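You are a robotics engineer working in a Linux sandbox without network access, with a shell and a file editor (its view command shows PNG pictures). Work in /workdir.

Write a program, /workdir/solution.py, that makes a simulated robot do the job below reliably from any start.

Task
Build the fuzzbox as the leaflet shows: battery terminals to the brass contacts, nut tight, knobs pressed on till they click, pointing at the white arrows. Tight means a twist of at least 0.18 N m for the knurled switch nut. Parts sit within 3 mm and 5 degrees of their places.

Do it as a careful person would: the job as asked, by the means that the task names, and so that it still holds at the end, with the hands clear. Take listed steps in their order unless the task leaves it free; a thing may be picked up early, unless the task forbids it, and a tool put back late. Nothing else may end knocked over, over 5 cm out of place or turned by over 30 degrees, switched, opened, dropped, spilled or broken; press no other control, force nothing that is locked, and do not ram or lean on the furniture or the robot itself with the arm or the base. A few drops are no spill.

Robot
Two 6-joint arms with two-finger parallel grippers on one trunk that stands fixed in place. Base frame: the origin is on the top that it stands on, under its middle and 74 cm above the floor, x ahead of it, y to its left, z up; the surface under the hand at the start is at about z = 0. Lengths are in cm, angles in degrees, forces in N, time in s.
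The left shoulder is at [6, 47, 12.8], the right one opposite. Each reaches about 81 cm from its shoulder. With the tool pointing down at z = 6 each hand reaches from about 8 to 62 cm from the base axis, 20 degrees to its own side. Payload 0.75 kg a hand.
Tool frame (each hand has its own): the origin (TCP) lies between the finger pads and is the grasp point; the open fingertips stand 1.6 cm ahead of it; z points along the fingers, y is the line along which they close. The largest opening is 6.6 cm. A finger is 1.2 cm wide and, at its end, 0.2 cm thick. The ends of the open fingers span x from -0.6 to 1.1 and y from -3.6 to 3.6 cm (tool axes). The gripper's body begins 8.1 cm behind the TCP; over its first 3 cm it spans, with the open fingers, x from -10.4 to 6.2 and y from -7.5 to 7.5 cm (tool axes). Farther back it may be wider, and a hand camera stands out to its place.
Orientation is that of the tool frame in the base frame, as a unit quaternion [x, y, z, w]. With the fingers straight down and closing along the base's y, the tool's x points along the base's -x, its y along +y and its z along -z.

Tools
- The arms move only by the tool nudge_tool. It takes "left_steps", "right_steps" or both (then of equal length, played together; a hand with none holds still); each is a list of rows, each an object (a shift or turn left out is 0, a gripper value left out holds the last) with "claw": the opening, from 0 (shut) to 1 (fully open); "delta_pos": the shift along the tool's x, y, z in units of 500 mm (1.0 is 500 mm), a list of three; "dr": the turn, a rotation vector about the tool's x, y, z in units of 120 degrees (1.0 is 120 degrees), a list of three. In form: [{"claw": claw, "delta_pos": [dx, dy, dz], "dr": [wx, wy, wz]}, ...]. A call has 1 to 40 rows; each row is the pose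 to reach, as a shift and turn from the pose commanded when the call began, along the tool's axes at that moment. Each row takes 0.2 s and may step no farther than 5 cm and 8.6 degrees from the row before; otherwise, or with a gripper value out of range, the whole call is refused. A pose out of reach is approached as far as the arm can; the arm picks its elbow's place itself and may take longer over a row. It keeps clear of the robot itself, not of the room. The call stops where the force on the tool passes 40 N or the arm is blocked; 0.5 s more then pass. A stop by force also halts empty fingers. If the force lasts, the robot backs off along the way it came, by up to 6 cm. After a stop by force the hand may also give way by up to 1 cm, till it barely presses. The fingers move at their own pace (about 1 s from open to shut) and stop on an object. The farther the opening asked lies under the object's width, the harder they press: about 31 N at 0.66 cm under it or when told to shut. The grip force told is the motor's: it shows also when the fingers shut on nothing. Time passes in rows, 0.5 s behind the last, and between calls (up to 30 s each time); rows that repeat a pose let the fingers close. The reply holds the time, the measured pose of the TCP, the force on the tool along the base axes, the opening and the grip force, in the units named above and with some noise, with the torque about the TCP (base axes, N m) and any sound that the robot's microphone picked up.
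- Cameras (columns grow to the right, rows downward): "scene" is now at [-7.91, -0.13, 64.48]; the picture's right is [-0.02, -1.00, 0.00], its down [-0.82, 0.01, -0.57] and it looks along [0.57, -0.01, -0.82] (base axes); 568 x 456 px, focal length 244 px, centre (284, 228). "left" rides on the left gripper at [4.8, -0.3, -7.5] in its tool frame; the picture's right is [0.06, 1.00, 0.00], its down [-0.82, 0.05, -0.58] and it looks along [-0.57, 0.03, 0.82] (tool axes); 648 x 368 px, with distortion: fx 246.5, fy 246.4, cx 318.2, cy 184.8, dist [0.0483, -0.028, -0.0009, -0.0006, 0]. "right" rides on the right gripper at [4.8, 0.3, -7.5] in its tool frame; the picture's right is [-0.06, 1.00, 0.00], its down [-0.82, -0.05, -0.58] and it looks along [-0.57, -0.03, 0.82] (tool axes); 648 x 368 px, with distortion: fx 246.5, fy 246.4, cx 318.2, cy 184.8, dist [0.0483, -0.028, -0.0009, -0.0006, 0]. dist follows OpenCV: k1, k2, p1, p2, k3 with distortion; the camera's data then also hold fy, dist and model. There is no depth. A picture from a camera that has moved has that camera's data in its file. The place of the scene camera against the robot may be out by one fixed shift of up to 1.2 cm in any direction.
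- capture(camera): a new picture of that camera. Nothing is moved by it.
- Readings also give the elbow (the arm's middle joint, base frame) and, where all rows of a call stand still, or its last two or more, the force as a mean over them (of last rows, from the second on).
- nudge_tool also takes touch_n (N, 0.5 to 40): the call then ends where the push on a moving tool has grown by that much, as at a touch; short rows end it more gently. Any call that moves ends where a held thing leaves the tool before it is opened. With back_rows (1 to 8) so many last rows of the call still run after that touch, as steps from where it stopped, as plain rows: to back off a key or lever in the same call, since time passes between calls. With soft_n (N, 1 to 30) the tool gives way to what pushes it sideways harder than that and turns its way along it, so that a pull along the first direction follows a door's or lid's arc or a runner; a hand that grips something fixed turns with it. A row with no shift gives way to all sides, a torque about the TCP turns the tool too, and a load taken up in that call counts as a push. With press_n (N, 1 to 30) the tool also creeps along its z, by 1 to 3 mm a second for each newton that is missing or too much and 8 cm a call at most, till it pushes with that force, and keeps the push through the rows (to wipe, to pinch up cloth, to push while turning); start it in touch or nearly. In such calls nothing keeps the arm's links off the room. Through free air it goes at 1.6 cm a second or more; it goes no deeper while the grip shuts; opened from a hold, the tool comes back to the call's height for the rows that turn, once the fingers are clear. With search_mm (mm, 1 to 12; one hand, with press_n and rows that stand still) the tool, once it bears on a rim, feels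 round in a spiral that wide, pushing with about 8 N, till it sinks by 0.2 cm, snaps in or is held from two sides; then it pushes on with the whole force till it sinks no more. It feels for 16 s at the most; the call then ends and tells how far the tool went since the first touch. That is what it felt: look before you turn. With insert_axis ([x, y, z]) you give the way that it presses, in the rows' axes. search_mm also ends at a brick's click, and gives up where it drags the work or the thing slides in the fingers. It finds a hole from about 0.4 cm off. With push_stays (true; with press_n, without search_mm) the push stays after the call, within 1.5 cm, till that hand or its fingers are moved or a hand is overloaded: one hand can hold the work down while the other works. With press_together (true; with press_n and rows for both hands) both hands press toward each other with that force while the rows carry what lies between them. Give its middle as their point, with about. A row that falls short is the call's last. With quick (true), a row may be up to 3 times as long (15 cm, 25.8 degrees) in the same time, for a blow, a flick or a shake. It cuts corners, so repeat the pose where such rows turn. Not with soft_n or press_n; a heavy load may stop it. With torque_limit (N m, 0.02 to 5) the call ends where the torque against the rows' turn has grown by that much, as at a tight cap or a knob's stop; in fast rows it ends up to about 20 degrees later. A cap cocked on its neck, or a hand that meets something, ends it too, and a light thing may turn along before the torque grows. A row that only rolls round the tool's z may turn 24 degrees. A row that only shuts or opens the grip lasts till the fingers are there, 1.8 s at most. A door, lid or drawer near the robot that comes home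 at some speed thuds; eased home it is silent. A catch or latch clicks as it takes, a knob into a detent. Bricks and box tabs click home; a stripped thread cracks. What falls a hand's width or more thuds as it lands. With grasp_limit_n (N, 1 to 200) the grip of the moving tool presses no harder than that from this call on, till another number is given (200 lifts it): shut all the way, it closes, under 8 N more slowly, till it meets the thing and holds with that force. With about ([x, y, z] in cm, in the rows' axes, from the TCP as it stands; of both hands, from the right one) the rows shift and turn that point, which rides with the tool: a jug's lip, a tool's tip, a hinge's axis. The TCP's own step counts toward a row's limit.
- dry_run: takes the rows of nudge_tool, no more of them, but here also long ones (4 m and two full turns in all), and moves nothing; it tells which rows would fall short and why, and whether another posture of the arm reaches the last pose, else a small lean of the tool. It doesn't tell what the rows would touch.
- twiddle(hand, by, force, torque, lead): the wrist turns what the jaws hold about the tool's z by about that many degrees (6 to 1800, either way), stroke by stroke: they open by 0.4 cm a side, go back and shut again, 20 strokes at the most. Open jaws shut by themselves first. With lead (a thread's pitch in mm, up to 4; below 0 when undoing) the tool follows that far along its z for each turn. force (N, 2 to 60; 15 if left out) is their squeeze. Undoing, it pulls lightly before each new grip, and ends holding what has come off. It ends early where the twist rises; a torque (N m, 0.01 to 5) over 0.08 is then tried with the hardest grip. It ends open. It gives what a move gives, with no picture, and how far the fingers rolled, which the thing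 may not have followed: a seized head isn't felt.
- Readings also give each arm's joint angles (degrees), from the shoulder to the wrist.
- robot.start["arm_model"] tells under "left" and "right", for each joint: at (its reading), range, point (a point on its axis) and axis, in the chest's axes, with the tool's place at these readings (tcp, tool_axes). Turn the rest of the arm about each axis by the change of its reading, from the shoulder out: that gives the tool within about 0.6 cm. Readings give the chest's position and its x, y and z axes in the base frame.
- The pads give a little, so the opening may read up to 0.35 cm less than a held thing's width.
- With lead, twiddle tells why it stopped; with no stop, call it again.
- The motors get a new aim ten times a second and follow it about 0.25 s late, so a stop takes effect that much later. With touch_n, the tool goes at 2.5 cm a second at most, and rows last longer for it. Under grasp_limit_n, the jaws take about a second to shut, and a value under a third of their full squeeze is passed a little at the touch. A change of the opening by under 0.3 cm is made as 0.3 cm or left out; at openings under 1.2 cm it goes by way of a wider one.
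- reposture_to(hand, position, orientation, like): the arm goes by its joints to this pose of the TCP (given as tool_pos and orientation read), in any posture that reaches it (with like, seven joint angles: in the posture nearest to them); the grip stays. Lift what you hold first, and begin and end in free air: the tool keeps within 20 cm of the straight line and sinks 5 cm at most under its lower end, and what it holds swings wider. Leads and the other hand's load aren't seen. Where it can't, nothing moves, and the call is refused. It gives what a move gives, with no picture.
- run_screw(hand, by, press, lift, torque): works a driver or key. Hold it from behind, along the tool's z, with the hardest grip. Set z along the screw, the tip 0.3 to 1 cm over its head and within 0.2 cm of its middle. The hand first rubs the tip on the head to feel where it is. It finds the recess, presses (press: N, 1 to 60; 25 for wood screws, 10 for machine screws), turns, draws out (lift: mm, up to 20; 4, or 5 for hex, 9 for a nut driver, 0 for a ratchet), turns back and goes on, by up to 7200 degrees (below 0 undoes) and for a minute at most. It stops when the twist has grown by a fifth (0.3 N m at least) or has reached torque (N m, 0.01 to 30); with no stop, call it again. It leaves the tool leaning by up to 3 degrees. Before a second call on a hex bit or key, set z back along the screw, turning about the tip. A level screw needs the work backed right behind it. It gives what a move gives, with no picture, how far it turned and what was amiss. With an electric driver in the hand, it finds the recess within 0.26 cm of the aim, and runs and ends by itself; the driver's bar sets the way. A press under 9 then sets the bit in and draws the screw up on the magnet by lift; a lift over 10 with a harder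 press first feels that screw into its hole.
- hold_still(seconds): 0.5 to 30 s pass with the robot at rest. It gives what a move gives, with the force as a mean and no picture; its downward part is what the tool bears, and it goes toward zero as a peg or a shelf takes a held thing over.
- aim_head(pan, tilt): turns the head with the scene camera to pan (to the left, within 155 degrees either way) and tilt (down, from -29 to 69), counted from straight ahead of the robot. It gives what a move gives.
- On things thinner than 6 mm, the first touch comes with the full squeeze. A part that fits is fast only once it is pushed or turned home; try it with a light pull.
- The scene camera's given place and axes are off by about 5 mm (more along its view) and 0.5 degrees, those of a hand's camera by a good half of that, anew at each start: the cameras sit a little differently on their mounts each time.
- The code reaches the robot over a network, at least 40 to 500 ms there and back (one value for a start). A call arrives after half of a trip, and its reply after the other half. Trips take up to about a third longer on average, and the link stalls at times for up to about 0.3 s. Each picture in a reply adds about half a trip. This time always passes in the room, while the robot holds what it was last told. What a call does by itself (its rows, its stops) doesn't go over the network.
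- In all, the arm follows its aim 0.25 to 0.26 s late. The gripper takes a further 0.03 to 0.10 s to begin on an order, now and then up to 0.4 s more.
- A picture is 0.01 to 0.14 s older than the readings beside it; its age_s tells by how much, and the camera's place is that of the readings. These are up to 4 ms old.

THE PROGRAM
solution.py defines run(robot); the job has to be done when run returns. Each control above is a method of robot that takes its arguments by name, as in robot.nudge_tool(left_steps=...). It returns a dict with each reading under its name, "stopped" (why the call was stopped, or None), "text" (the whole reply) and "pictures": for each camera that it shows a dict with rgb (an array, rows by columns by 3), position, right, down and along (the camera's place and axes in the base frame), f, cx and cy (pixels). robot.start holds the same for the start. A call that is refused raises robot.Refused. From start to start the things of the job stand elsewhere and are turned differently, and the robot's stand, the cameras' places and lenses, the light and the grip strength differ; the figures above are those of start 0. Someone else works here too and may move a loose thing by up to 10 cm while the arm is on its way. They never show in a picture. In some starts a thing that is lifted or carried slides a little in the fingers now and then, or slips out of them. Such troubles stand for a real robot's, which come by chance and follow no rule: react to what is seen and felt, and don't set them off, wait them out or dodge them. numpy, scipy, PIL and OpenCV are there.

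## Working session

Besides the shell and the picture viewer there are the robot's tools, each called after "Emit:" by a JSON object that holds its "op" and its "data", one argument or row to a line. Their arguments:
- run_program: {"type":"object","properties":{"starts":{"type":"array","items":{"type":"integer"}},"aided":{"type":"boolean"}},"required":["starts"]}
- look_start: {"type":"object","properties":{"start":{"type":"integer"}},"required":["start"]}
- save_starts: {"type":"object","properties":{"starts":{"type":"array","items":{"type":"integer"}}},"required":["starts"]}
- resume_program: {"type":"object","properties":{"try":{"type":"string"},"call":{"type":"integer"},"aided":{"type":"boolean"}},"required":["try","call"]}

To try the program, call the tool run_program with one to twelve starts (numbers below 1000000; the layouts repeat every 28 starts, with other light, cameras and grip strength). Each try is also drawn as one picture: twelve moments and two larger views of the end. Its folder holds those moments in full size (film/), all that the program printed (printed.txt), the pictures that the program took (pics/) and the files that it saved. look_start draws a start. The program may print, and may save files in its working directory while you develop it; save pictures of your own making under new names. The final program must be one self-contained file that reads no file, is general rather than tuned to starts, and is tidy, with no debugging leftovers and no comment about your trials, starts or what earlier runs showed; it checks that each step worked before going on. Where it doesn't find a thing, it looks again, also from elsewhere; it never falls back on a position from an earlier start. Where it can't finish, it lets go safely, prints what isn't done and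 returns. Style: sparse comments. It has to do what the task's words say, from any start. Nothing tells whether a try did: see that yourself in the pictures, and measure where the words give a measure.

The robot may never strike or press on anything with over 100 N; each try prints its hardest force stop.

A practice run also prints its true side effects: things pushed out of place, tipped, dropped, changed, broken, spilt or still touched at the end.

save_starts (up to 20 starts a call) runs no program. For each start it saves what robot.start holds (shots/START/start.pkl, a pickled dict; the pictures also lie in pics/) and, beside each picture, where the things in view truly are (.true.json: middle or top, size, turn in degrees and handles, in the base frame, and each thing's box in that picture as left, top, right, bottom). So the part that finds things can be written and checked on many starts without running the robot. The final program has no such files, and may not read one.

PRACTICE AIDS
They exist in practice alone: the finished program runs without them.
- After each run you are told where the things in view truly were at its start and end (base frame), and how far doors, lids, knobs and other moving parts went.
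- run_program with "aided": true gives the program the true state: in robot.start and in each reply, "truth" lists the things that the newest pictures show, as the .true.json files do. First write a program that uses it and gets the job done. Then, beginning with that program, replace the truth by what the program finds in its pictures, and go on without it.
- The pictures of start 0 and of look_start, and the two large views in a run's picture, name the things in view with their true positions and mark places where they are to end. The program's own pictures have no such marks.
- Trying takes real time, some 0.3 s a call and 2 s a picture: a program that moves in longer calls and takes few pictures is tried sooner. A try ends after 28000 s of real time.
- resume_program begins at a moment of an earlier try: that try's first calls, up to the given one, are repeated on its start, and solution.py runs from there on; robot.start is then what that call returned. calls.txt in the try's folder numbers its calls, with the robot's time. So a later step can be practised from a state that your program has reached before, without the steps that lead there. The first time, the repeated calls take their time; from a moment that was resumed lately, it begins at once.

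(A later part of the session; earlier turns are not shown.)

Emit:
{"op": "run_program", "data": {
  "starts": [4,5]
}}

```text
start 4: the program ran to its end; ended at 583 s after 348 calls; force stops 0; side effects: none; picture: runs/022_start4/film.png
truly, at the start (base frame, cm): yellow pedal battery middle [35.0, 22.1, 2.0], turned -177.0 degrees; fuzz circuit board middle [26.5, -17.0, 3.6], turned -90.0 degrees; orange pedal cover middle [32.7, 29.5, 2.8], turned 4.0 degrees; knurled switch nut middle [38.5, 10.0, 1.7], turned -90.0 degrees; black pedal knob middle [37.5, -2.0, 2.0], turned -65.0 degrees; black pedal knob middle [41.9, -6.8, 2.0], turned 86.0 degrees; black pedal knob middle [38.6, -16.3, 2.0], turned -95.0 degrees; pedal base middle [27.5, 4.0, 4.1], turned -90.0 degrees; pedal parts board middle [34.0, 4.0, 1.1], turned -90.0 degrees; fuzzbox leaflet middle [60.0, 3.7, 13.3], turned -89.0 degrees; teal t-shirt middle [59.2, -34.8, 4.4], its own corners (two of the hem, then the upper outer ends) [[49.8, -35.6, 0.3], [60.2, -32.9, 0.2], [51.1, -47.6, 1.2], [52.3, -28.8, 0.1]], the middle of its top edge [70.2, -38.0, 0.5], 12% lying open
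truly, at the end (base frame, cm): fuzz circuit board middle [26.7, 5.4, 5.0], turned -103.0 degrees; orange pedal cover middle [26.3, 3.6, 3.4], turned -103.0 degrees; knurled switch nut middle [25.0, -1.9, 5.7], turned -19.0 degrees; black pedal knob middle [27.5, 9.0, 6.1], turned -106.0 degrees; black pedal knob middle [26.7, 5.7, 6.1], turned -103.0 degrees; black pedal knob middle [25.9, 2.4, 6.1], turned -103.0 degrees; teal t-shirt middle [59.2, -34.8, 4.4], its own corners (two of the hem, then the upper outer ends) [[49.8, -35.6, 0.3], [60.2, -32.9, 0.2], [51.1, -47.6, 1.2], [52.3, -28.8, 0.1]], the middle of its top edge [70.2, -38.0, 0.5], 12% lying open; pedal base middle [26.3, 3.5, 4.1], turned -103.0 degrees; pedal parts board middle [34.0, 4.0, 1.1], turned -90.0 degrees
t=565.0 Rt [24.98  2.56  7.66] y62 err [0.06 0.12 0.1 ] [ 0.4 -0.3 -0.2] f [-0.2 -2.9  1.6] w 1.83 off [-0.15  0.04  0.21  0.18  0.47 -0.16]  
[335] t=566.4 Rt [24.98  2.56  7.25] y62 err [0.09 0.13 0.36] [ 0.7 -0.3 -0.1] f [ 0.8  4.3 13.2] w 1.81 off [-0.18  0.06  0.05  0.11  0.71 -0.08]  
  [336] right knob ok  n=41/46 sh=0.89 su=2.3 [ 0.14 -0.04  0.   -0.98 -3.91  5.45]
  hold knob pad at [ 0.04 -0.01  0.36] up [-0.11  0.01 -0.99]
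  [336] right cover ok  n=137/139 sh=0.99 su=0.7 [-0.03  0.02 -0.03 -0.03 -0.02 -0.03]
LOWER knob True aside [0. 0.] off [-0.03 -0.03  0.09 -0.58 -3.18  5.32]
[337] t=568.3 Rt [25.    2.53  7.57] y56 err [0.06 0.09 0.05] [-1.5  0.4  0.3] f [ 1.   4.6 12.3] w 1.81 off [-0.03  0.03  0.05 -0.07 -1.55  0.29]  
  [338] right knob ok  n=43/46 sh=0.93 su=0.8 [ 0.02 -0.01  0.   -0.64 -1.07  1.7 ]
  hold knob pad at [ 0.04 -0.01  0.36] up [-0.13  0.01 -0.99]
  [338] right cover ok  n=136/137 sh=0.99 su=0.5 [ 0.01 -0.    0.03 -0.02 -0.01  0.02]
[339] t=569.9 Rt [24.99  2.5   7.57] y55 err [0.04 0.11 0.02] [-1.5  0.5  0.4] f [ 1.6  2.5 11.8] w 1.81 off [-0.05  0.01  0.03 -0.13 -1.55  0.37]  
  [340] right knob ok  n=39/45 sh=0.87 su=0.5 [ 0.03 -0.    0.02 -0.47 -0.65  0.45]
  hold knob pad at [ 0.03 -0.01  0.34] up [-0.14  0.   -0.99]
  [340] right cover ok  n=143/144 sh=0.99 su=0.7 [ 0.01  0.03  0.02 -0.   -0.02 -0.01]
[341] t=571.8 Rt [24.98  2.5   7.26] y54 err [0.02 0.11 0.31] [-1.4  0.2  0.3] f [ 2.2  1.7 12.8] w 1.81 off [-0.05 -0.    0.02  0.11 -1.43  0.29]  
[342] t=573.2 Rt [24.98  2.5   6.91] y54 err [0.03 0.1  0.65] [-0.5  0.   0. ] f [-0.7  0.  15.3] w 1.81 off [-0.08  0.01  0.01  0.09 -0.54  0.01]  
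[343] t=574.5 Rt [24.98  2.5   6.56] y54 err [0.03 0.03 0.92] [ 0.7 -0.4  0.1] f [-1.3 -3.1 10. ] w 1.81 off [-0.07  0.03 -0.08  0.23  0.77  0.06]  snap
clicked True
[344] R grip 3.3 -> 3.31 f [1.8 4.6 0. ]  
[345] t=577.3 R  [24.96  2.57 10.65] y54 err [0.02 0.14 0.11] [-0.1  0.1 -0.2] f [ 0.9  2.8 -2. ] w 3.31   
  [346] right cover ok  n=183/183 sh=1.00 su=0.7 [ 0.05 -0.01  0.02 -0.04 -0.01  0.04]
  [346] right knob ok  n=55/61 sh=0.90 su=2.1 [ 0.09 -0.11  0.22 -0.33 -1.34  0.91]
MISS knob [ 0.   -0.06  0.11 -0.07 -0.56  0.96]
  [346] right cover ok  n=183/183 sh=1.00 su=0.4 [-0.   -0.01 -0.   -0.05  0.02 -0.  ]
CHECKPOINT k2 call 346 base [25.21  3.53  1.19] -103.4
[347] R grip 4.3 -> 4.3 f [1.9 1.9 0. ]  
[348] t=582.6 R  [ 27. -35.  20.] y30 err [ 0.01 -0.   -0.08] [-0.1 -0.2  0.1] f [4.  2.1 1. ] w 4.3   
cpu 24.382831984

start 5: the program ran to its end; ended at 552 s after 354 calls; force stops 0; side effects: none; picture: runs/022_start5/film.png
truly, at the start (base frame, cm): yellow pedal battery middle [42.9, 26.2, 2.0], turned -51.0 degrees; fuzz circuit board middle [26.5, -17.0, 3.6], turned -90.0 degrees; orange pedal cover middle [28.6, 27.3, 2.8], turned -73.0 degrees; knurled switch nut middle [38.6, 12.2, 1.7], turned 146.0 degrees; black pedal knob middle [37.7, -4.0, 2.0], turned -99.0 degrees; black pedal knob middle [40.7, -8.5, 2.0], turned 178.0 degrees; black pedal knob middle [42.9, -17.9, 2.0], turned 84.0 degrees; pedal base middle [27.5, 4.0, 4.1], turned -90.0 degrees; pedal parts board middle [34.0, 4.0, 1.1], turned -90.0 degrees; fuzzbox leaflet middle [59.9, 3.5, 13.3], turned -91.0 degrees; teal t-shirt middle [59.2, -34.8, 4.4], its own corners (two of the hem, then the upper outer ends) [[49.8, -35.6, 0.3], [60.2, -32.9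, 0.2], [51.1, -47.6, 1.2], [52.3, -28.8, 0.1]], the middle of its top edge [70.2, -38.0, 0.5], 12% lying open
truly, at the end (base frame, cm): fuzz circuit board middle [26.3, 4.4, 5.0], turned -102.0 degrees; orange pedal cover middle [26.0, 2.5, 3.4], turned -102.0 degrees; knurled switch nut middle [24.8, -2.9, 5.7], turned 91.0 degrees; black pedal knob middle [27.1, 8.0, 6.1], turned -103.0 degrees; black pedal knob middle [26.4, 4.7, 6.1], turned -105.0 degrees; black pedal knob middle [25.7, 1.4, 6.1], turned -103.0 degrees; teal t-shirt middle [59.2, -34.8, 4.4], its own corners (two of the hem, then the upper outer ends) [[49.8, -35.6, 0.3], [60.2, -32.9, 0.2], [51.1, -47.6, 1.2], [52.3, -28.8, 0.1]], the middle of its top edge [70.2, -38.0, 0.5], 12% lying open; pedal parts board middle [34.0, 3.9, 1.1], turned -90.0 degrees; pedal base middle [25.9, 2.5, 4.1], turned -102.0 degrees
-2.3 -7.8 -2.2] w 1.91 off [-0.04  0.08  2.96 -0.05  0.15  0.04]  
[340] t=533.6 Rs [26.09  1.97  9.5 ] y77 err [ 0.03  0.09 -0.11] [-0.2 -0.3  0.3] f [1.1 1.  1.5] w 1.91 off [-0.09  0.03  2.11  0.3  -0.16  0.3 ]  
  [341] right knob ok  n=28/28 sh=1.00 su=0.2 [ 0.02 -0.    0.02 -0.07 -0.22 -0.05]
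  hold knob pad at [-0.04 -0.01 -0.01] up [-0.01  0.01 -1.  ]
  [341] right cover ok  n=120/123 sh=0.98 su=0.6 [ 0.01 -0.01  0.01  0.   -0.02 -0.07]
[342] t=535.2 Rs [26.08  1.97  8.93] y77 err [-0.01  0.02 -0.08] [-0.5  0.2  0.1] f [0.1 0.5 2.5] w 1.91 off [ 0.   -0.01  1.6  -0.07 -0.56  0.11]  
[343] t=536.6 Rt [26.08  1.97  8.18] y77 err [ 0.    0.07 -0.13] [-0.6  0.3  0. ] f [-0.8 -0.6  1.6] w 1.91 off [-0.04 -0.02  0.79 -0.14 -0.66  0.04]  
[344] t=537.9 Rt [26.08  1.97  7.77] y77 err [-0.02 -0.02 -0.14] [-0.6  0.3 -0. ] f [0.  1.6 2.4] w 1.91 off [ 0.05 -0.02  0.38 -0.13 -0.67 -0.01]  
[345] t=539.2 Rt [26.08  1.97  7.36] y77 err [ 0.02 -0.02  0.03] [-0.5  0.2 -0. ] f [0.5 2.1 8.9] w 1.91 off [ 0.04  0.01  0.14 -0.14 -0.51 -0.05]  
[346] t=540.6 Rt [26.08  1.97  6.96] y77 err [0.05 0.06 0.42] [-0.3  0.2  0.2] f [ 1.2  1.2 13.1] w 1.91 off [-0.05  0.03  0.13 -0.15 -0.34  0.19]  
  [347] right knob ok  n=37/42 sh=0.88 su=0.7 [-0.03  0.01 -0.08  0.06 -0.43  0.72]
  hold knob pad at [-0.   -0.01  0.07] up [-0.01  0.01 -1.  ]
  [347] right cover ok  n=103/105 sh=0.98 su=0.6 [-0.01 -0.01 -0.01  0.06 -0.04 -0.03]
LOWER knob True aside [0. 0.] off [-0.05 -0.05  0.08 -0.17 -0.72  0.85]
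[348] t=542.4 Rt [26.06  1.94  7.04] y76 err [0.08 0.1  0.35] [-0.6  0.4  0.2] f [-0.3 -0.3 12.8] w 1.91 off [-0.09  0.05  0.06 -0.23 -0.7   0.19]  
[349] t=543.7 Rt [26.06  1.94  6.69] y76 err [0.06 0.08 0.61] [-0.4  0.3 -0.1] f [ 0.1  1.3 15.8] w 1.91 off [-0.08  0.04 -0.04 -0.17 -0.47 -0.09]  snap
clicked True
[350] R grip 3.3 -> 3.31 f [-1.9 -4.  -1.7]  
[351] t=546.4 R  [26.    1.94 10.5 ] y76 err [0.02 0.11 0.11] [-0.1  0.1  0.2] f [-0.4  0.3 -4.1] w 3.31   
  [352] right cover ok  n=175/179 sh=0.98 su=0.7 [ 0.04 -0.02  0.01  0.01 -0.09  0.08]
  [352] right knob ok  n=54/58 sh=0.93 su=1.6 [ 0.07 -0.09  0.14  1.43  0.04  0.17]
MISS knob [-0.02 -0.05  0.09  1.23 -0.42  0.08]
  [352] right cover ok  n=176/180 sh=0.98 su=0.4 [-0.   -0.   -0.    0.02 -0.03  0.01]
CHECKPOINT k2 call 352 base [26.22  2.8   1.26] -101.9
[353] R grip 4.3 -> 4.32 f [ 0.  -0.9 -0.9]  
[354] t=551.9 R  [ 27. -35.  20.] y30 err [-0.09  0.04  0.11] [-0.1  0.   0.1] f [2.9 2.9 1. ] w 4.32   
cpu 26.946467766
```

```bash
cd /workdir && ls -la --time-style=full-iso runs/022_start4/cp_* runs/022_start5/cp_* | awk '{print $7,$9}' | sort; sed -n '/CHECKPOINT cov/,/CHECKPOINT tight/p' runs/022_start4/printed.txt | cut -c1-175
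```

```text
20:31:41.668603908 runs/022_start5/cp_a.pkl
20:31:42.255762863 runs/022_start4/cp_a.pkl
20:32:38.432033575 runs/022_start4/cp_bat.pkl
20:32:57.300174670 runs/022_start5/cp_bat.pkl
20:33:34.503217523 runs/022_start4/cp_cir.pkl
20:33:59.131694305 runs/022_start5/cp_cir.pkl
20:34:48.015436821 runs/022_start4/cp_cov.pkl
20:35:53.031727166 runs/022_start4/cp_nut.pkl
20:36:28.280330055 runs/022_start5/cp_cov.pkl
20:37:23.680517373 runs/022_start5/cp_nut.pkl
20:46:28.848344038 runs/022_start5/cp_tight.pkl
20:48:16.601642406 runs/022_start5/cp_k0.pkl
20:49:09.585842737 runs/022_start5/cp_k1.pkl
20:50:19.916477775 runs/022_start5/cp_k2.pkl
20:50:27.749356469 runs/022_start4/cp_tight.pkl
20:52:01.459827743 runs/022_start4/cp_k0.pkl
20:53:39.686382778 runs/022_start4/cp_k1.pkl
20:55:10.683156414 runs/022_start4/cp_k2.pkl
CHECKPOINT cov call 100 base [26.38  3.89  1.33] -90.4
[101] t=168.6 L  [38.61  9.38  9.3 ] y-25 err [-0.14 -0.04 -0.12] [-0.3  0.1  0.1] f [ 0.7 -2.3  2.6] w 6.6   
  [102] left nut ok  n=73/74 sh=0.99 su=0.3 [-0.01  0.   -0.04 -0.01 -0.07  0.  ]
[103] t=171.3 L  [37.62  9.57  5.29] y-61 err [0.08 0.08 0.05] [ 0.   0.  -0.3] f [ 1.8 -1.3  1.9] w 4.09   
  [104] left nut ok  n=87/87 sh=1.00 su=0.8 [ 0.    0.05 -0.02 -0.14  0.05 -0.03]
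[105] t=173.1 Ls [37.62  9.52  4.09] y-61 err [0.01 0.08 0.1 ] [-0.3 -0.1  0.3] f [ 1.2 -1.3  1.9] w 4.09   
[106] t=174.3 Ls [37.62  9.52  2.99] y-61 err [-0.06  0.14 -0.07] [ 0.2  0.3 -0.1] f [-2.1  3.6  5.5] w 4.09   
[107] t=175.5 Ls [37.62  9.52  2.99] y-61 err [ 0.13 -0.09  0.03] [-0.2 -0.3  0. ] f [-2.9  3.8  0.2] w 4.09   
[108] t=176.7 Ls [37.62  9.52  2.99] y-61 err [ 0.02 -0.09  0.1 ] [ 0. -0.  0.] f [-3.7  6.7 -0.4] w 4.09   
  [109] left nut ok  n=88/89 sh=0.99 su=0.7 [-0.02 -0.03  0.02  0.06  0.03  0.  ]
[110] L grip 0.0 -> 2.5 f [-3.2  4.3  0.1]  
[111] t=180.3 L  [37.7   9.36  5.33] y-61 err [-0.05 -0.18 -0.02] [-0.3  0.  -0. ] f [ 0.4  0.  -4.3] w 2.5   
  [112] left nut ok  n=65/65 sh=1.00 su=0.7 [ 0.04 -0.06 -0.09  0.63  0.46  0.  ]
  hold nut pad at [-0.13  0.23  0.16] up [ 0.02 -0.   -1.  ]
[113] t=183.6 L  [26.55 -2.27 10.23] y-67 err [ 0.03 -0.03 -0.21] [ 0.5 -0.   0.3] f [-3.7  8.3 -1.1] w 2.5 off [-0.04  0.01  2.35 -0.5  -0.05  0.27]  
  [114] left nut ok  n=62/65 sh=0.95 su=0.3 [ 0.02 -0.02  0.03 -0.32 -0.31  0.01]
  hold nut pad at [-0.14  0.24  0.13] up [ 0.01  0.   -1.  ]
  [114] left cover ok  n=99/102 sh=0.97 su=0.8 [-0.02  0.04 -0.05 -0.05  0.05 -0.16]
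[115] t=185.3 L  [26.56 -2.28 10.2 ] y-67 err [ 0.01  0.05 -0.17] [ 0.2  0.1 -0.1] f [  4.1 -11.    0. ] w 2.5 off [-0.01 -0.06  2.39 -0.17 -0.13 -0.15]  
[116] t=186.4 Ls [26.56 -2.28 10.  ] y-67 err [ 0.04  0.07 -0.21] [ 0.4 -0.  -0.1] f [-0.7  2.2  0.7] w 2.5 off [-0.04 -0.09  2.14 -0.38 -0.03 -0.14]  
  [117] left nut ok  n=63/65 sh=0.97 su=0.2 [ 0.01 -0.01  0.01 -0.13 -0.28  0.  ]
  hold nut pad at [-0.15  0.25  0.12] up [ 0.01  0.   -1.  ]
  [117] left cover ok  n=102/104 sh=0.98 su=0.7 [ 0.02  0.02 -0.02 -0.07 -0.01 -0.03]
[118] t=188.1 Ls [26.57 -2.3   9.44] y-67 err [ 0.01  0.09 -0.13] [0.9 0.4 0.1] f [-1.4  3.9 -1.3] w 2.5 off [ 0.02 -0.12  1.69 -0.88 -0.49  0.15]  
[119] t=189.3 Ls [26.57 -2.3   9.44] y-67 err [ 0.03  0.03 -0.12] [0.8 0.4 0.1] f [-2.   4.9 -1. ] w 2.5 off [-0.01 -0.06  1.69 -0.78 -0.54  0.14]  
[120] t=190.7 Lt [26.57 -2.3   8.69] y-67 err [-0.01  0.05 -0.31] [ 0.9  0.3 -0.1] f [ 3.  -3.8  1.2] w 2.5 off [ 0.03 -0.08  0.75 -0.83 -0.39 -0.08]  
[121] t=192.1 Lt [26.57 -2.3   8.24] y-67 err [ 0.02  0.02 -0.18] [ 0.7  0.2 -0.1] f [ 2.9 -3.2  2.2] w 2.5 off [-0.01 -0.05  0.43 -0.68 -0.33 -0.07]  
[122] t=193.4 Lt [26.57 -2.3   7.79] y-67 err [ 0.02 -0.02  0.14] [ 0.5  0.1 -0.1] f [0.4 1.5 1.2] w 2.5 off [-0.02 -0.    0.3  -0.47 -0.17 -0.07]  
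[123] t=194.8 Lt [26.57 -2.3   7.34] y-67 err [ 0.12 -0.01  0.36] [ 0.4  0.  -0.1] f [ 2.5 -2.6 12.6] w 2.5 off [-0.12 -0.02  0.07 -0.42 -0.07 -0.06]  
  [124] left nut ok  n=50/54 sh=0.93 su=0.6 [-0.03  0.02 -0.02  1.1   0.27 -0.48]
  hold nut pad at [-0.13  0.24  0.14] up [ 0.03  0.01 -1.  ]
  [124] left cover ok  n=93/100 sh=0.93 su=0.7 [ 0.01  0.02 -0.01 -0.09 -0.02  0.14]
LOWER nut True aside [0. 0.] off [-0.09  0.07  0.04  0.37  0.28 -0.68]
[125] L grip 4.1 -> 4.11 f [-1.5  3.6 -2. ]  
[126] t=198.1 L  [26.8  -2.35 11.67] y-67 err [-0.08  0.07  0.05] [-0.3 -0.2  0.1] f [ 0.2  1.5 -3. ] w 4.11   
  [127] left cover ok  n=143/145 sh=0.99 su=0.4 [ 0.01  0.01  0.02  0.   -0.01 -0.1 ]
  [127] left nut ok  n=77/86 sh=0.90 su=2.8 [ 0.08 -0.14  0.34 -1.98 -0.06 -0.01]
MISS nut [-0.02 -0.05  0.34 -1.65  0.21 -0.66]
  [127] left cover ok  n=142/145 sh=0.98 su=0.4 [ 0.    0.   -0.01 -0.02  0.03 -0.01]
CHECKPOINT nut call 127 base [26.4   3.87  1.35] -90.4
[128] t=200.4 L  [26.41  5.87 13.04] y-90 err [-0.06 -0.06  0.1 ] [ 0.  0. -0.] f [ 3.6 -8.4  0. ] w 4.11   
[129] L grip 6.6 -> 6.6 f [-0.3  0.9 -1.6]  
  [130] left cover ok  n=222/222 sh=1.00 su=1.0 [ 0.02 -0.09 -0.01 -0.08 -0.01  0.17]
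[131] t=205.3 L  [25.2  11.74  9.73] y-98 err [ 0.05 -0.06  0.28] [-0.6  0.   0.3] f [-0.1 -1.1  2.4] w 0.0   
[132] t=206.5 Ls [25.2  11.74  7.53] y-98 err [-0.06 -0.03  0.2 ] [-0.7 -0.2  0.1] f [ 0.8 -0.2  2.2] w 0.0   
[133] t=207.7 Ls [25.2  11.74  7.53] y-98 err [ 0.04 -0.1   0.13] [-0.2 -0.1  0.1] f [-2.4  3.4  1.2] w 0.0   
[134] t=209.0 Lt [25.2  11.74  6.43] y-98 err [ 0.22 -0.24  0.42] [-0.6 -0.3  0. ] f [ 0.4 -0.3  5.5] w 0.0   
[135] t=210.4 Lt [25.2  11.74  6.08] y-98 err [ 0.36 -0.33  0.73] [-1.  -0.6  0.3] f [-0.9 -0.4  9. ] w 0.0   
[136] t=211.8 Lt [25.2  11.74  5.73] y-98 err [ 0.42 -0.4   1.11] [-1.5 -0.8  0.4] f [-0.9 -0.8 11.9] w 0.0   
[137] t=215.8 R  [26.36 -1.64  9.35] y66 err [ 0.01 -0.01  0.08] [-0.1 -0.2 -0.1] f [1.  0.  2.9] w 4.0   
  [138] right cover ok  n=164/194 sh=0.85 su=1.6 [-0.18 -0.04 -0.04 -0.06 -0.13 -0.  ]
[139] t=217.5 Rs [26.37 -1.49  7.75] y66 err [ 0.07 -0.05  0.12] [-0.2 -0.2 -0. ] f [2.3 0.7 2.4] w 4.0   
[140] R grip 4.0 -> 4.0 f [-1.6 -4.2 -1.1]  
[141] R roll -150 -> 149 tw -0.02 w 4.0 z 8.05 f [ 0.2  0.8 -0.2]  
  [142] right cover ok  n=127/130 sh=0.98 su=2.3 [ 0.18 -0.06 -0.02 -0.14  0.08 -0.18]
[143] t=222.9 Rs [26.18 -1.76  7.55] y-144 err [-0.    0.05 -0.14] [-0.6  0.1  0.1] f [1.1 1.6 1.4] w 4.0   
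[144] R grip 0.0 -> 2.5 f [-1.9 -3.9 -1.3]  
[145] R roll 300 -> -149 tw 0.05 w 2.5 z 7.63 f [-0.9 -2.7 -0.7]  
[146] R grip 4.0 -> 4.0 f [-1.6 -3.7 -2.3]  
[147] R roll -299 -> 150 tw -0.01 w 4.0 z 7.86 f [-1.  -3.2 -1.3]  
  [148] right cover ok  n=133/156 sh=0.85 su=1.6 [ 0.07 -0.    0.    0.11  0.15 -0.11]
[149] t=238.5 Rs [26.14 -1.82  7.49] y-144 err [ 0.12  0.03 -0.1 ] [-0.7  0.1  0.3] f [0.6 0.4 1.4] w 4.0   
[150] t=239.7 Rs [26.14 -1.82  7.49] y-144 err [0.08 0.14 0.24] [-0.7  0.4  0. ] f [-3.2 -6.4  0.3] w 4.0   
[151] t=240.9 Rs [26.14 -1.82  7.49] y-144 err [-0.01  0.04 -0.  ] [-0.8  0.4 -0.4] f [1.4 0.6 2.7] w 4.0   
[152] R grip 0.0 -> 2.67 f [ 1.3  0.2 -0.1]  
[153] R roll 300 -> -150 tw 0.03 w 2.5 z 7.69 f [0.5 0.5 0. ]  
[154] R grip 4.0 -> 4.0 f [-0.3 -1.6 -0.8]  
[155] R roll -300 -> 149 tw 0.0 w 4.0 z 7.77 f [-1.1 -2.3 -0.6]  
  [156] right cover ok  n=117/118 sh=0.99 su=1.5 [ 0.06 -0.08 -0.04 -0.22 -0.05 -0.32]
[157] t=256.5 Rs [26.11 -1.83  7.43] y-144 err [ 0.06  0.01 -0.06] [-0.8  0.3  0.1] f [1.1 1.  2.2] w 4.0   
[158] R grip 0.0 -> 2.68 f [ 0.9  2.4 -0.5]  
[159] R roll 300 -> -149 tw -0.01 w 2.68 z 7.51 f [ 1.1  1.6 -0.2]  
[160] R grip 4.0 -> 3.98 f [-0.9  0.6 -0.8]  
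[161] R roll -299 -> 149 tw -0.01 w 3.98 z 7.57 f [-1.8 -3.  -1.5]  
  [162] right cover ok  n=121/129 sh=0.94 su=1.5 [ 0.05 -0.11 -0.04 -0.16 -0.05 -0.29]
[163] t=272.1 Rs [26.06 -1.85  7.37] y-144 err [ 0.1  -0.11 -0.26] [-0.9  0.2 -0. ] f [0.5 2.3 1.5] w 3.98   
[164] t=273.2 R  [26.06 -1.85  7.97] y-144 err [-0.04 -0.13 -0.15] [-0.4  0.2  0.1] f [ 3.3  4.7 -1.5] w 3.98   
[165] t=274.4 Rs [26.06 -1.85  7.37] y-144 err [-0.17 -0.04  0.12] [ 0.1 -0.   0.1] f [ 0.3 -0.3  1.4] w 3.98   
[166] t=275.6 Rs [26.06 -1.85  7.37] y-144 err [-0.11  0.14  0.31] [ 0.4 -0.  -0. ] f [-2.6 -6.6  0.6] w 3.98   
[167] R grip 0.0 -> 2.61 f [ 1.7  1.8 -0.1]  
[168] R roll 300 -> -150 tw 0.04 w 2.5 z 7.65 f [2.  1.6 3.3]  
[169] R grip 4.0 -> 4.0 f [ 1.9  3.5 -0.3]  
[170] R roll -300 -> 149 tw -0.01 w 4.0 z 7.84 f [-1.9 -3.8 -1.1]  
  [171] right cover ok  n=119/123 sh=0.97 su=4.8 [ 0.08 -0.25 -0.08 -0.34 -0.24 -1.18]
[172] t=293.3 Rs [25.91 -1.86  7.31] y-144 err [-0.01  0.04  0.16] [ 0.2  0.1 -0. ] f [0.  0.7 2.1] w 4.0   
[173] t=294.4 Rs [25.91 -1.86  7.31] y-144 err [0.03 0.07 0.06] [ 0.2  0.  -0.1] f [0.3 0.  0.9] w 4.0   
[174] R grip 0.0 -> 2.67 f [1.8 3.2 3.3]  
[175] R roll 300 -> -149 tw 0.07 w 2.66 z 7.27 f [-1.5 -1.8 -0.2]  
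[176] R grip 4.0 -> 3.96 f [-1.2 -3.9 -1.3]  
[177] R roll -300 -> 150 tw -0.02 w 3.96 z 7.44 f [1.7 2.4 0.4]  
  [178] right cover ok  n=117/121 sh=0.97 su=5.9 [ 0.08 -0.33 -0.07 -0.44 -0.25 -1.42]
[179] t=310.8 Rs [25.73 -1.87  7.26] y-144 err [-0.03  0.01 -0.24] [-0.2 -0.1 -0.1] f [0.6 2.4 1.4] w 3.96   
[180] t=312.0 R  [25.73 -1.87  7.86] y-144 err [-0.17  0.04  0.15] [-0.   0.2  0.3] f [ 1.4  0.2 -2.4] w 3.96   
[181] t=313.2 Rs [25.73 -1.87  7.26] y-144 err [-0.14 -0.07  0.13] [ 0.1 -0.  -0. ] f [0.5 1.1 1.6] w 3.96   
[182] t=314.4 Rs [25.73 -1.87  7.26] y-144 err [0.02 0.18 0.18] [ 0.4 -0.3 -0. ] f [-3.3 -5.2 -0.2] w 3.96   
[183] R grip 0.0 -> 2.66 f [-1.  -2.4 -0.6]  
[184] R roll 300 -> -150 tw 0.07 w 2.5 z 7.41 f [ 1.3  1.3 -0.8]  
[185] R grip 4.0 -> 4.0 f [-1.6 -2.  -1.5]  
[186] R roll -300 -> 150 tw -0.01 w 4.0 z 7.64 f [1.2 3.8 0.5]  
  [187] right cover ok  n=118/121 sh=0.98 su=3.7 [ 0.05 -0.25 -0.06 -0.32 -0.15 -0.78]
[188] t=333.7 Rs [25.61 -1.89  7.2 ] y-144 err [ 0.13 -0.03 -0.16] [0.1 0.1 0.1] f [-0.1  0.6  1.7] w 4.0   
[189] t=334.9 R  [25.61 -1.89  7.8 ] y-144 err [-0.01  0.08 -0.12] [-0.3  0.  -0.4] f [ 0.2 -0.4 -3. ] w 4.0   
[190] t=336.1 Rs [25.61 -1.89  7.2 ] y-144 err [ 0.11  0.02 -0.01] [-0.2 -0.   0. ] f [0.  1.1 2. ] w 4.0   
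[191] R grip 0.0 -> 2.66 f [-1.  -2.4  0.5]  
[192] R roll 300 -> -149 tw 0.06 w 2.66 z 7.07 f [-1.3 -3.   0.3]  
[193] R grip 4.0 -> 3.94 f [-0.9 -1.9 -1.1]  
[194] R roll -300 -> 150 tw -0.02 w 3.94 z 7.15 f [1.7 4.3 1.7]  
  [195] right cover ok  n=109/113 sh=0.96 su=5.5 [ 0.12 -0.33 -0.07 -0.42 -0.28 -1.23]
[196] R grip 0.0 -> 2.68 f [3.4 6.4 1.3]  
[197] R roll 300 -> -150 tw 0.07 w 2.67 z 7.08 f [-0.7  0.6  0.3]  
[198] R grip 4.0 -> 3.98 f [-0.8 -3.4 -1.5]  
[199] R roll -300 -> 150 tw -0.01 w 3.98 z 7.21 f [0.6 2.9 0.2]  
  [200] right cover ok  n=105/110 sh=0.95 su=5.3 [ 0.1  -0.33 -0.06 -0.4  -0.25 -1.15]
[201] t=366.0 Rs [25.28 -1.95  7.14] y-143 err [ 0.03  0.01 -0.1 ] [-0.5  0.2 -0. ] f [0.8 0.9 1.4] w 3.98   
[202] R grip 0.0 -> 2.5 f [-1.6 -3.1  0.4]  
[203] R roll 300 -> -150 tw 0.05 w 2.5 z 6.96 f [ 0.1 -0.3  0.2]  
[204] R grip 4.0 -> 4.0 f [ 1.6  4.7 -0.7]  
[205] R roll -300 -> 149 tw -0.03 w 4.0 z 6.97 f [ 1.6  4.6 -0.3]  
  [206] right cover BAD n=107/111 sh=0.96 su=8.9 [ 0.16 -0.5  -0.08 -0.66 -0.39 -2.06]
  [206] right cover ok  n=135/151 sh=0.89 su=2.1 [ 0.14 -0.41  0.04  0.12  0.1  -2.51]
[207] t=382.9 R  [24.62 -2.1   7.74] y-143 err [ 0.11 -0.1  -0.03] [-0.2  0.1  0. ] f [3.  7.8 0.5] w 4.0   
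[208] t=384.1 Rs [24.62 -2.1   7.14] y-143 err [ 0.03 -0.18 -0.06] [ 0.  -0.2 -0.1] f [0.1 1.3 3.2] w 4.0   
[209] t=385.3 Rs [24.62 -2.1   7.14] y-143 err [-0.02 -0.    0.06] [ 0.2 -0.  -0.2] f [-1.6 -6.4  0.1] w 4.0   
[210] R grip 0.0 -> 2.67 f [0.2 0.1 0.9]  
[211] R roll 300 -> -150 tw 0.04 w 2.5 z 7.23 f [-0.9  0.2  0.1]  
[212] R grip 4.0 -> 4.0 f [-0.6 -3.7 -1.6]  
[213] R roll -300 -> 150 tw 0.02 w 4.0 z 7.43 f [ 0.2  1.  -1.1]  
  [214] right cover ok  n=99/105 sh=0.94 su=6.6 [ 0.06 -0.34 -0.07 -0.38 -0.28 -1.82]
[215] t=401.0 Rs [24.33 -2.11  7.15] y-142 err [-0.05  0.07  0.  ] [ 0.1 -0.1  0.1] f [-0.2 -1.4  0.9] w 4.0   
[216] R grip 0.0 -> 2.68 f [-0.6 -4.4 -0.6]  
[217] R roll 300 -> 43 tw -0.1 w 2.67 z 7.17 f [ 1.7  1.5 -0.1] stopped in row 12 (right hand): the torque grew by the amount asked; the commanded pose is now the measured one
turned 3102.8169245339477 [0.05, 0.03, -0.01, 0.04, 0.07, 0.07, 0.06, 0.07, 0.05, 0.04]
[218] R grip 4.0 -> 3.98 f [-1.  -2.2 -1.5]  
[219] R roll -106 -> 149 tw 0.02 w 3.98 z 7.22 f [1.5 3.9 0.7]  
[220] R RESYNC [23.71 -1.77  7.2 ]
  [221] right cover BAD n=98/104 sh=0.94 su=8.2 [ 0.12 -0.4  -0.08 -0.5  -0.32 -2.13]
  [221] right cover ok  n=96/100 sh=0.96 su=1.7 [ 0.11 -0.36 -0.03 -0.03 -0.1  -2.39]
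[222] t=414.7 Rs [23.78 -2.15  7.15] y-142 err [-0.12  0.13 -0.25] [-0.7  0.9  0.2] f [-0.4 -0.2  7.8] w 3.93   
[223] t=415.9 R  [23.78 -2.15  7.75] y-142 err [-0.21 -0.2  -0.83] [-1.   0.8 -0. ] f [ 2.2  5.6 -0.9] w 3.98   
[224] t=417.0 Rs [23.78 -2.15  7.15] y-142 err [-0.04  0.05 -0.25] [-0.9  0.4  0.1] f [-3.3 -8.5  5. ] w 3.94   
[225] t=418.2 R  [23.78 -2.15  7.75] y-142 err [-0.14 -0.16 -0.8 ] [-1.   0.3  0.2] f [ 2.7  7.3 -1.1] w 3.98   
[226] t=419.4 Rs [23.78 -2.15  7.15] y-142 err [-0.11 -0.11 -0.24] [-0.8  0.2 -0.2] f [-3.3 -7.6  2.5] w 3.96   
[227] R grip 0.0 -> 2.5 f [1.9 5.  3.7]  
[228] R roll 10 -> 141 tw 0.18 w 2.5 z 6.90 f [-0.3  1.4 -0.6]  
[229] R roll 4 -> 137 tw 0.26 w 2.5 z 6.90 f [-0.4  1.2  0. ]  
[230] R roll 4 -> 133 tw 0.29 w 2.5 z 6.91 f [ 0.2  1.8 -0.5]  
[231] R roll 2 -> 131 tw 0.27 w 2.5 z 6.91 f [-1.6 -0.3 -0.9]  
[232] R roll 2 -> 129 tw 0.25 w 2.5 z 6.91 f [-2.5 -0.3 -0.9]  
[233] R roll 4 -> 125 tw 0.29 w 2.5 z 6.90 f [-1.5 -0.9 -0.5]  
[234] R roll 2 -> 123 tw 0.31 w 2.5 z 6.89 f [-0.8  2.9  0.5]  
[235] R roll 2 -> 121 tw 0.3 w 2.5 z 6.89 f [0.8 4.6 0.9]  
[236] R roll 2 -> 119 tw 0.29 w 2.5 z 6.89 f [-0.8  2.9 -0.1]  
[237] R roll 2 -> 117 tw 0.31 w 2.5 z 6.89 f [-1.   3.   0.2]  
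[238] R roll 2 -> 115 tw 0.32 w 2.5 z 6.89 f [-0.8  2.3 -0.1]  
[239] R roll 2 -> 113 tw 0.34 w 2.5 z 6.89 f [-1.6  1.7  0.1]  
twists [0, 0.18, 0.26, 0.29, 0.27, 0.25, 0.29, 0.31, 0.3, 0.29, 0.31, 0.32, 0.34]
[240] R grip 4.0 -> 3.94 f [2.2 1.8 5.6]  
  [241] right cover ok  n=172/226 sh=0.76 su=6.9 [ 0.04  0.02 -0.08 -0.33 -0.27 -2.21]
  [241] right nut ok  n=62/77 sh=0.81 su=2.4 [ 0.08  0.07  0.1  -0.09  0.05  0.13]
nut height 0.10189168560799367
[243] t=440.7 R  [ 27. -35.  20.] y30 err [-0.21  0.03 -0.36] [-0.4  0.6 -0.1] f [3.1 1.4 0.4] w 4.0   
[244] t=442.3 L  [25.65 11.28 10.85] y-100 err [ 0.32 -0.36  1.66] [-2.5 -1.   0.4] f [-1.1  0.1 -4. ] w 0.0   
[245] t=446.5 L  [27. 35. 20.] y-30 err [0.09 0.07 0.49] [-2.4 -0.9  0.6] f [-4.1  1.7 -3.3] w 0.0   
CHECKPOINT tight call 245 base [25.06  3.39  1.34] -102.7
```

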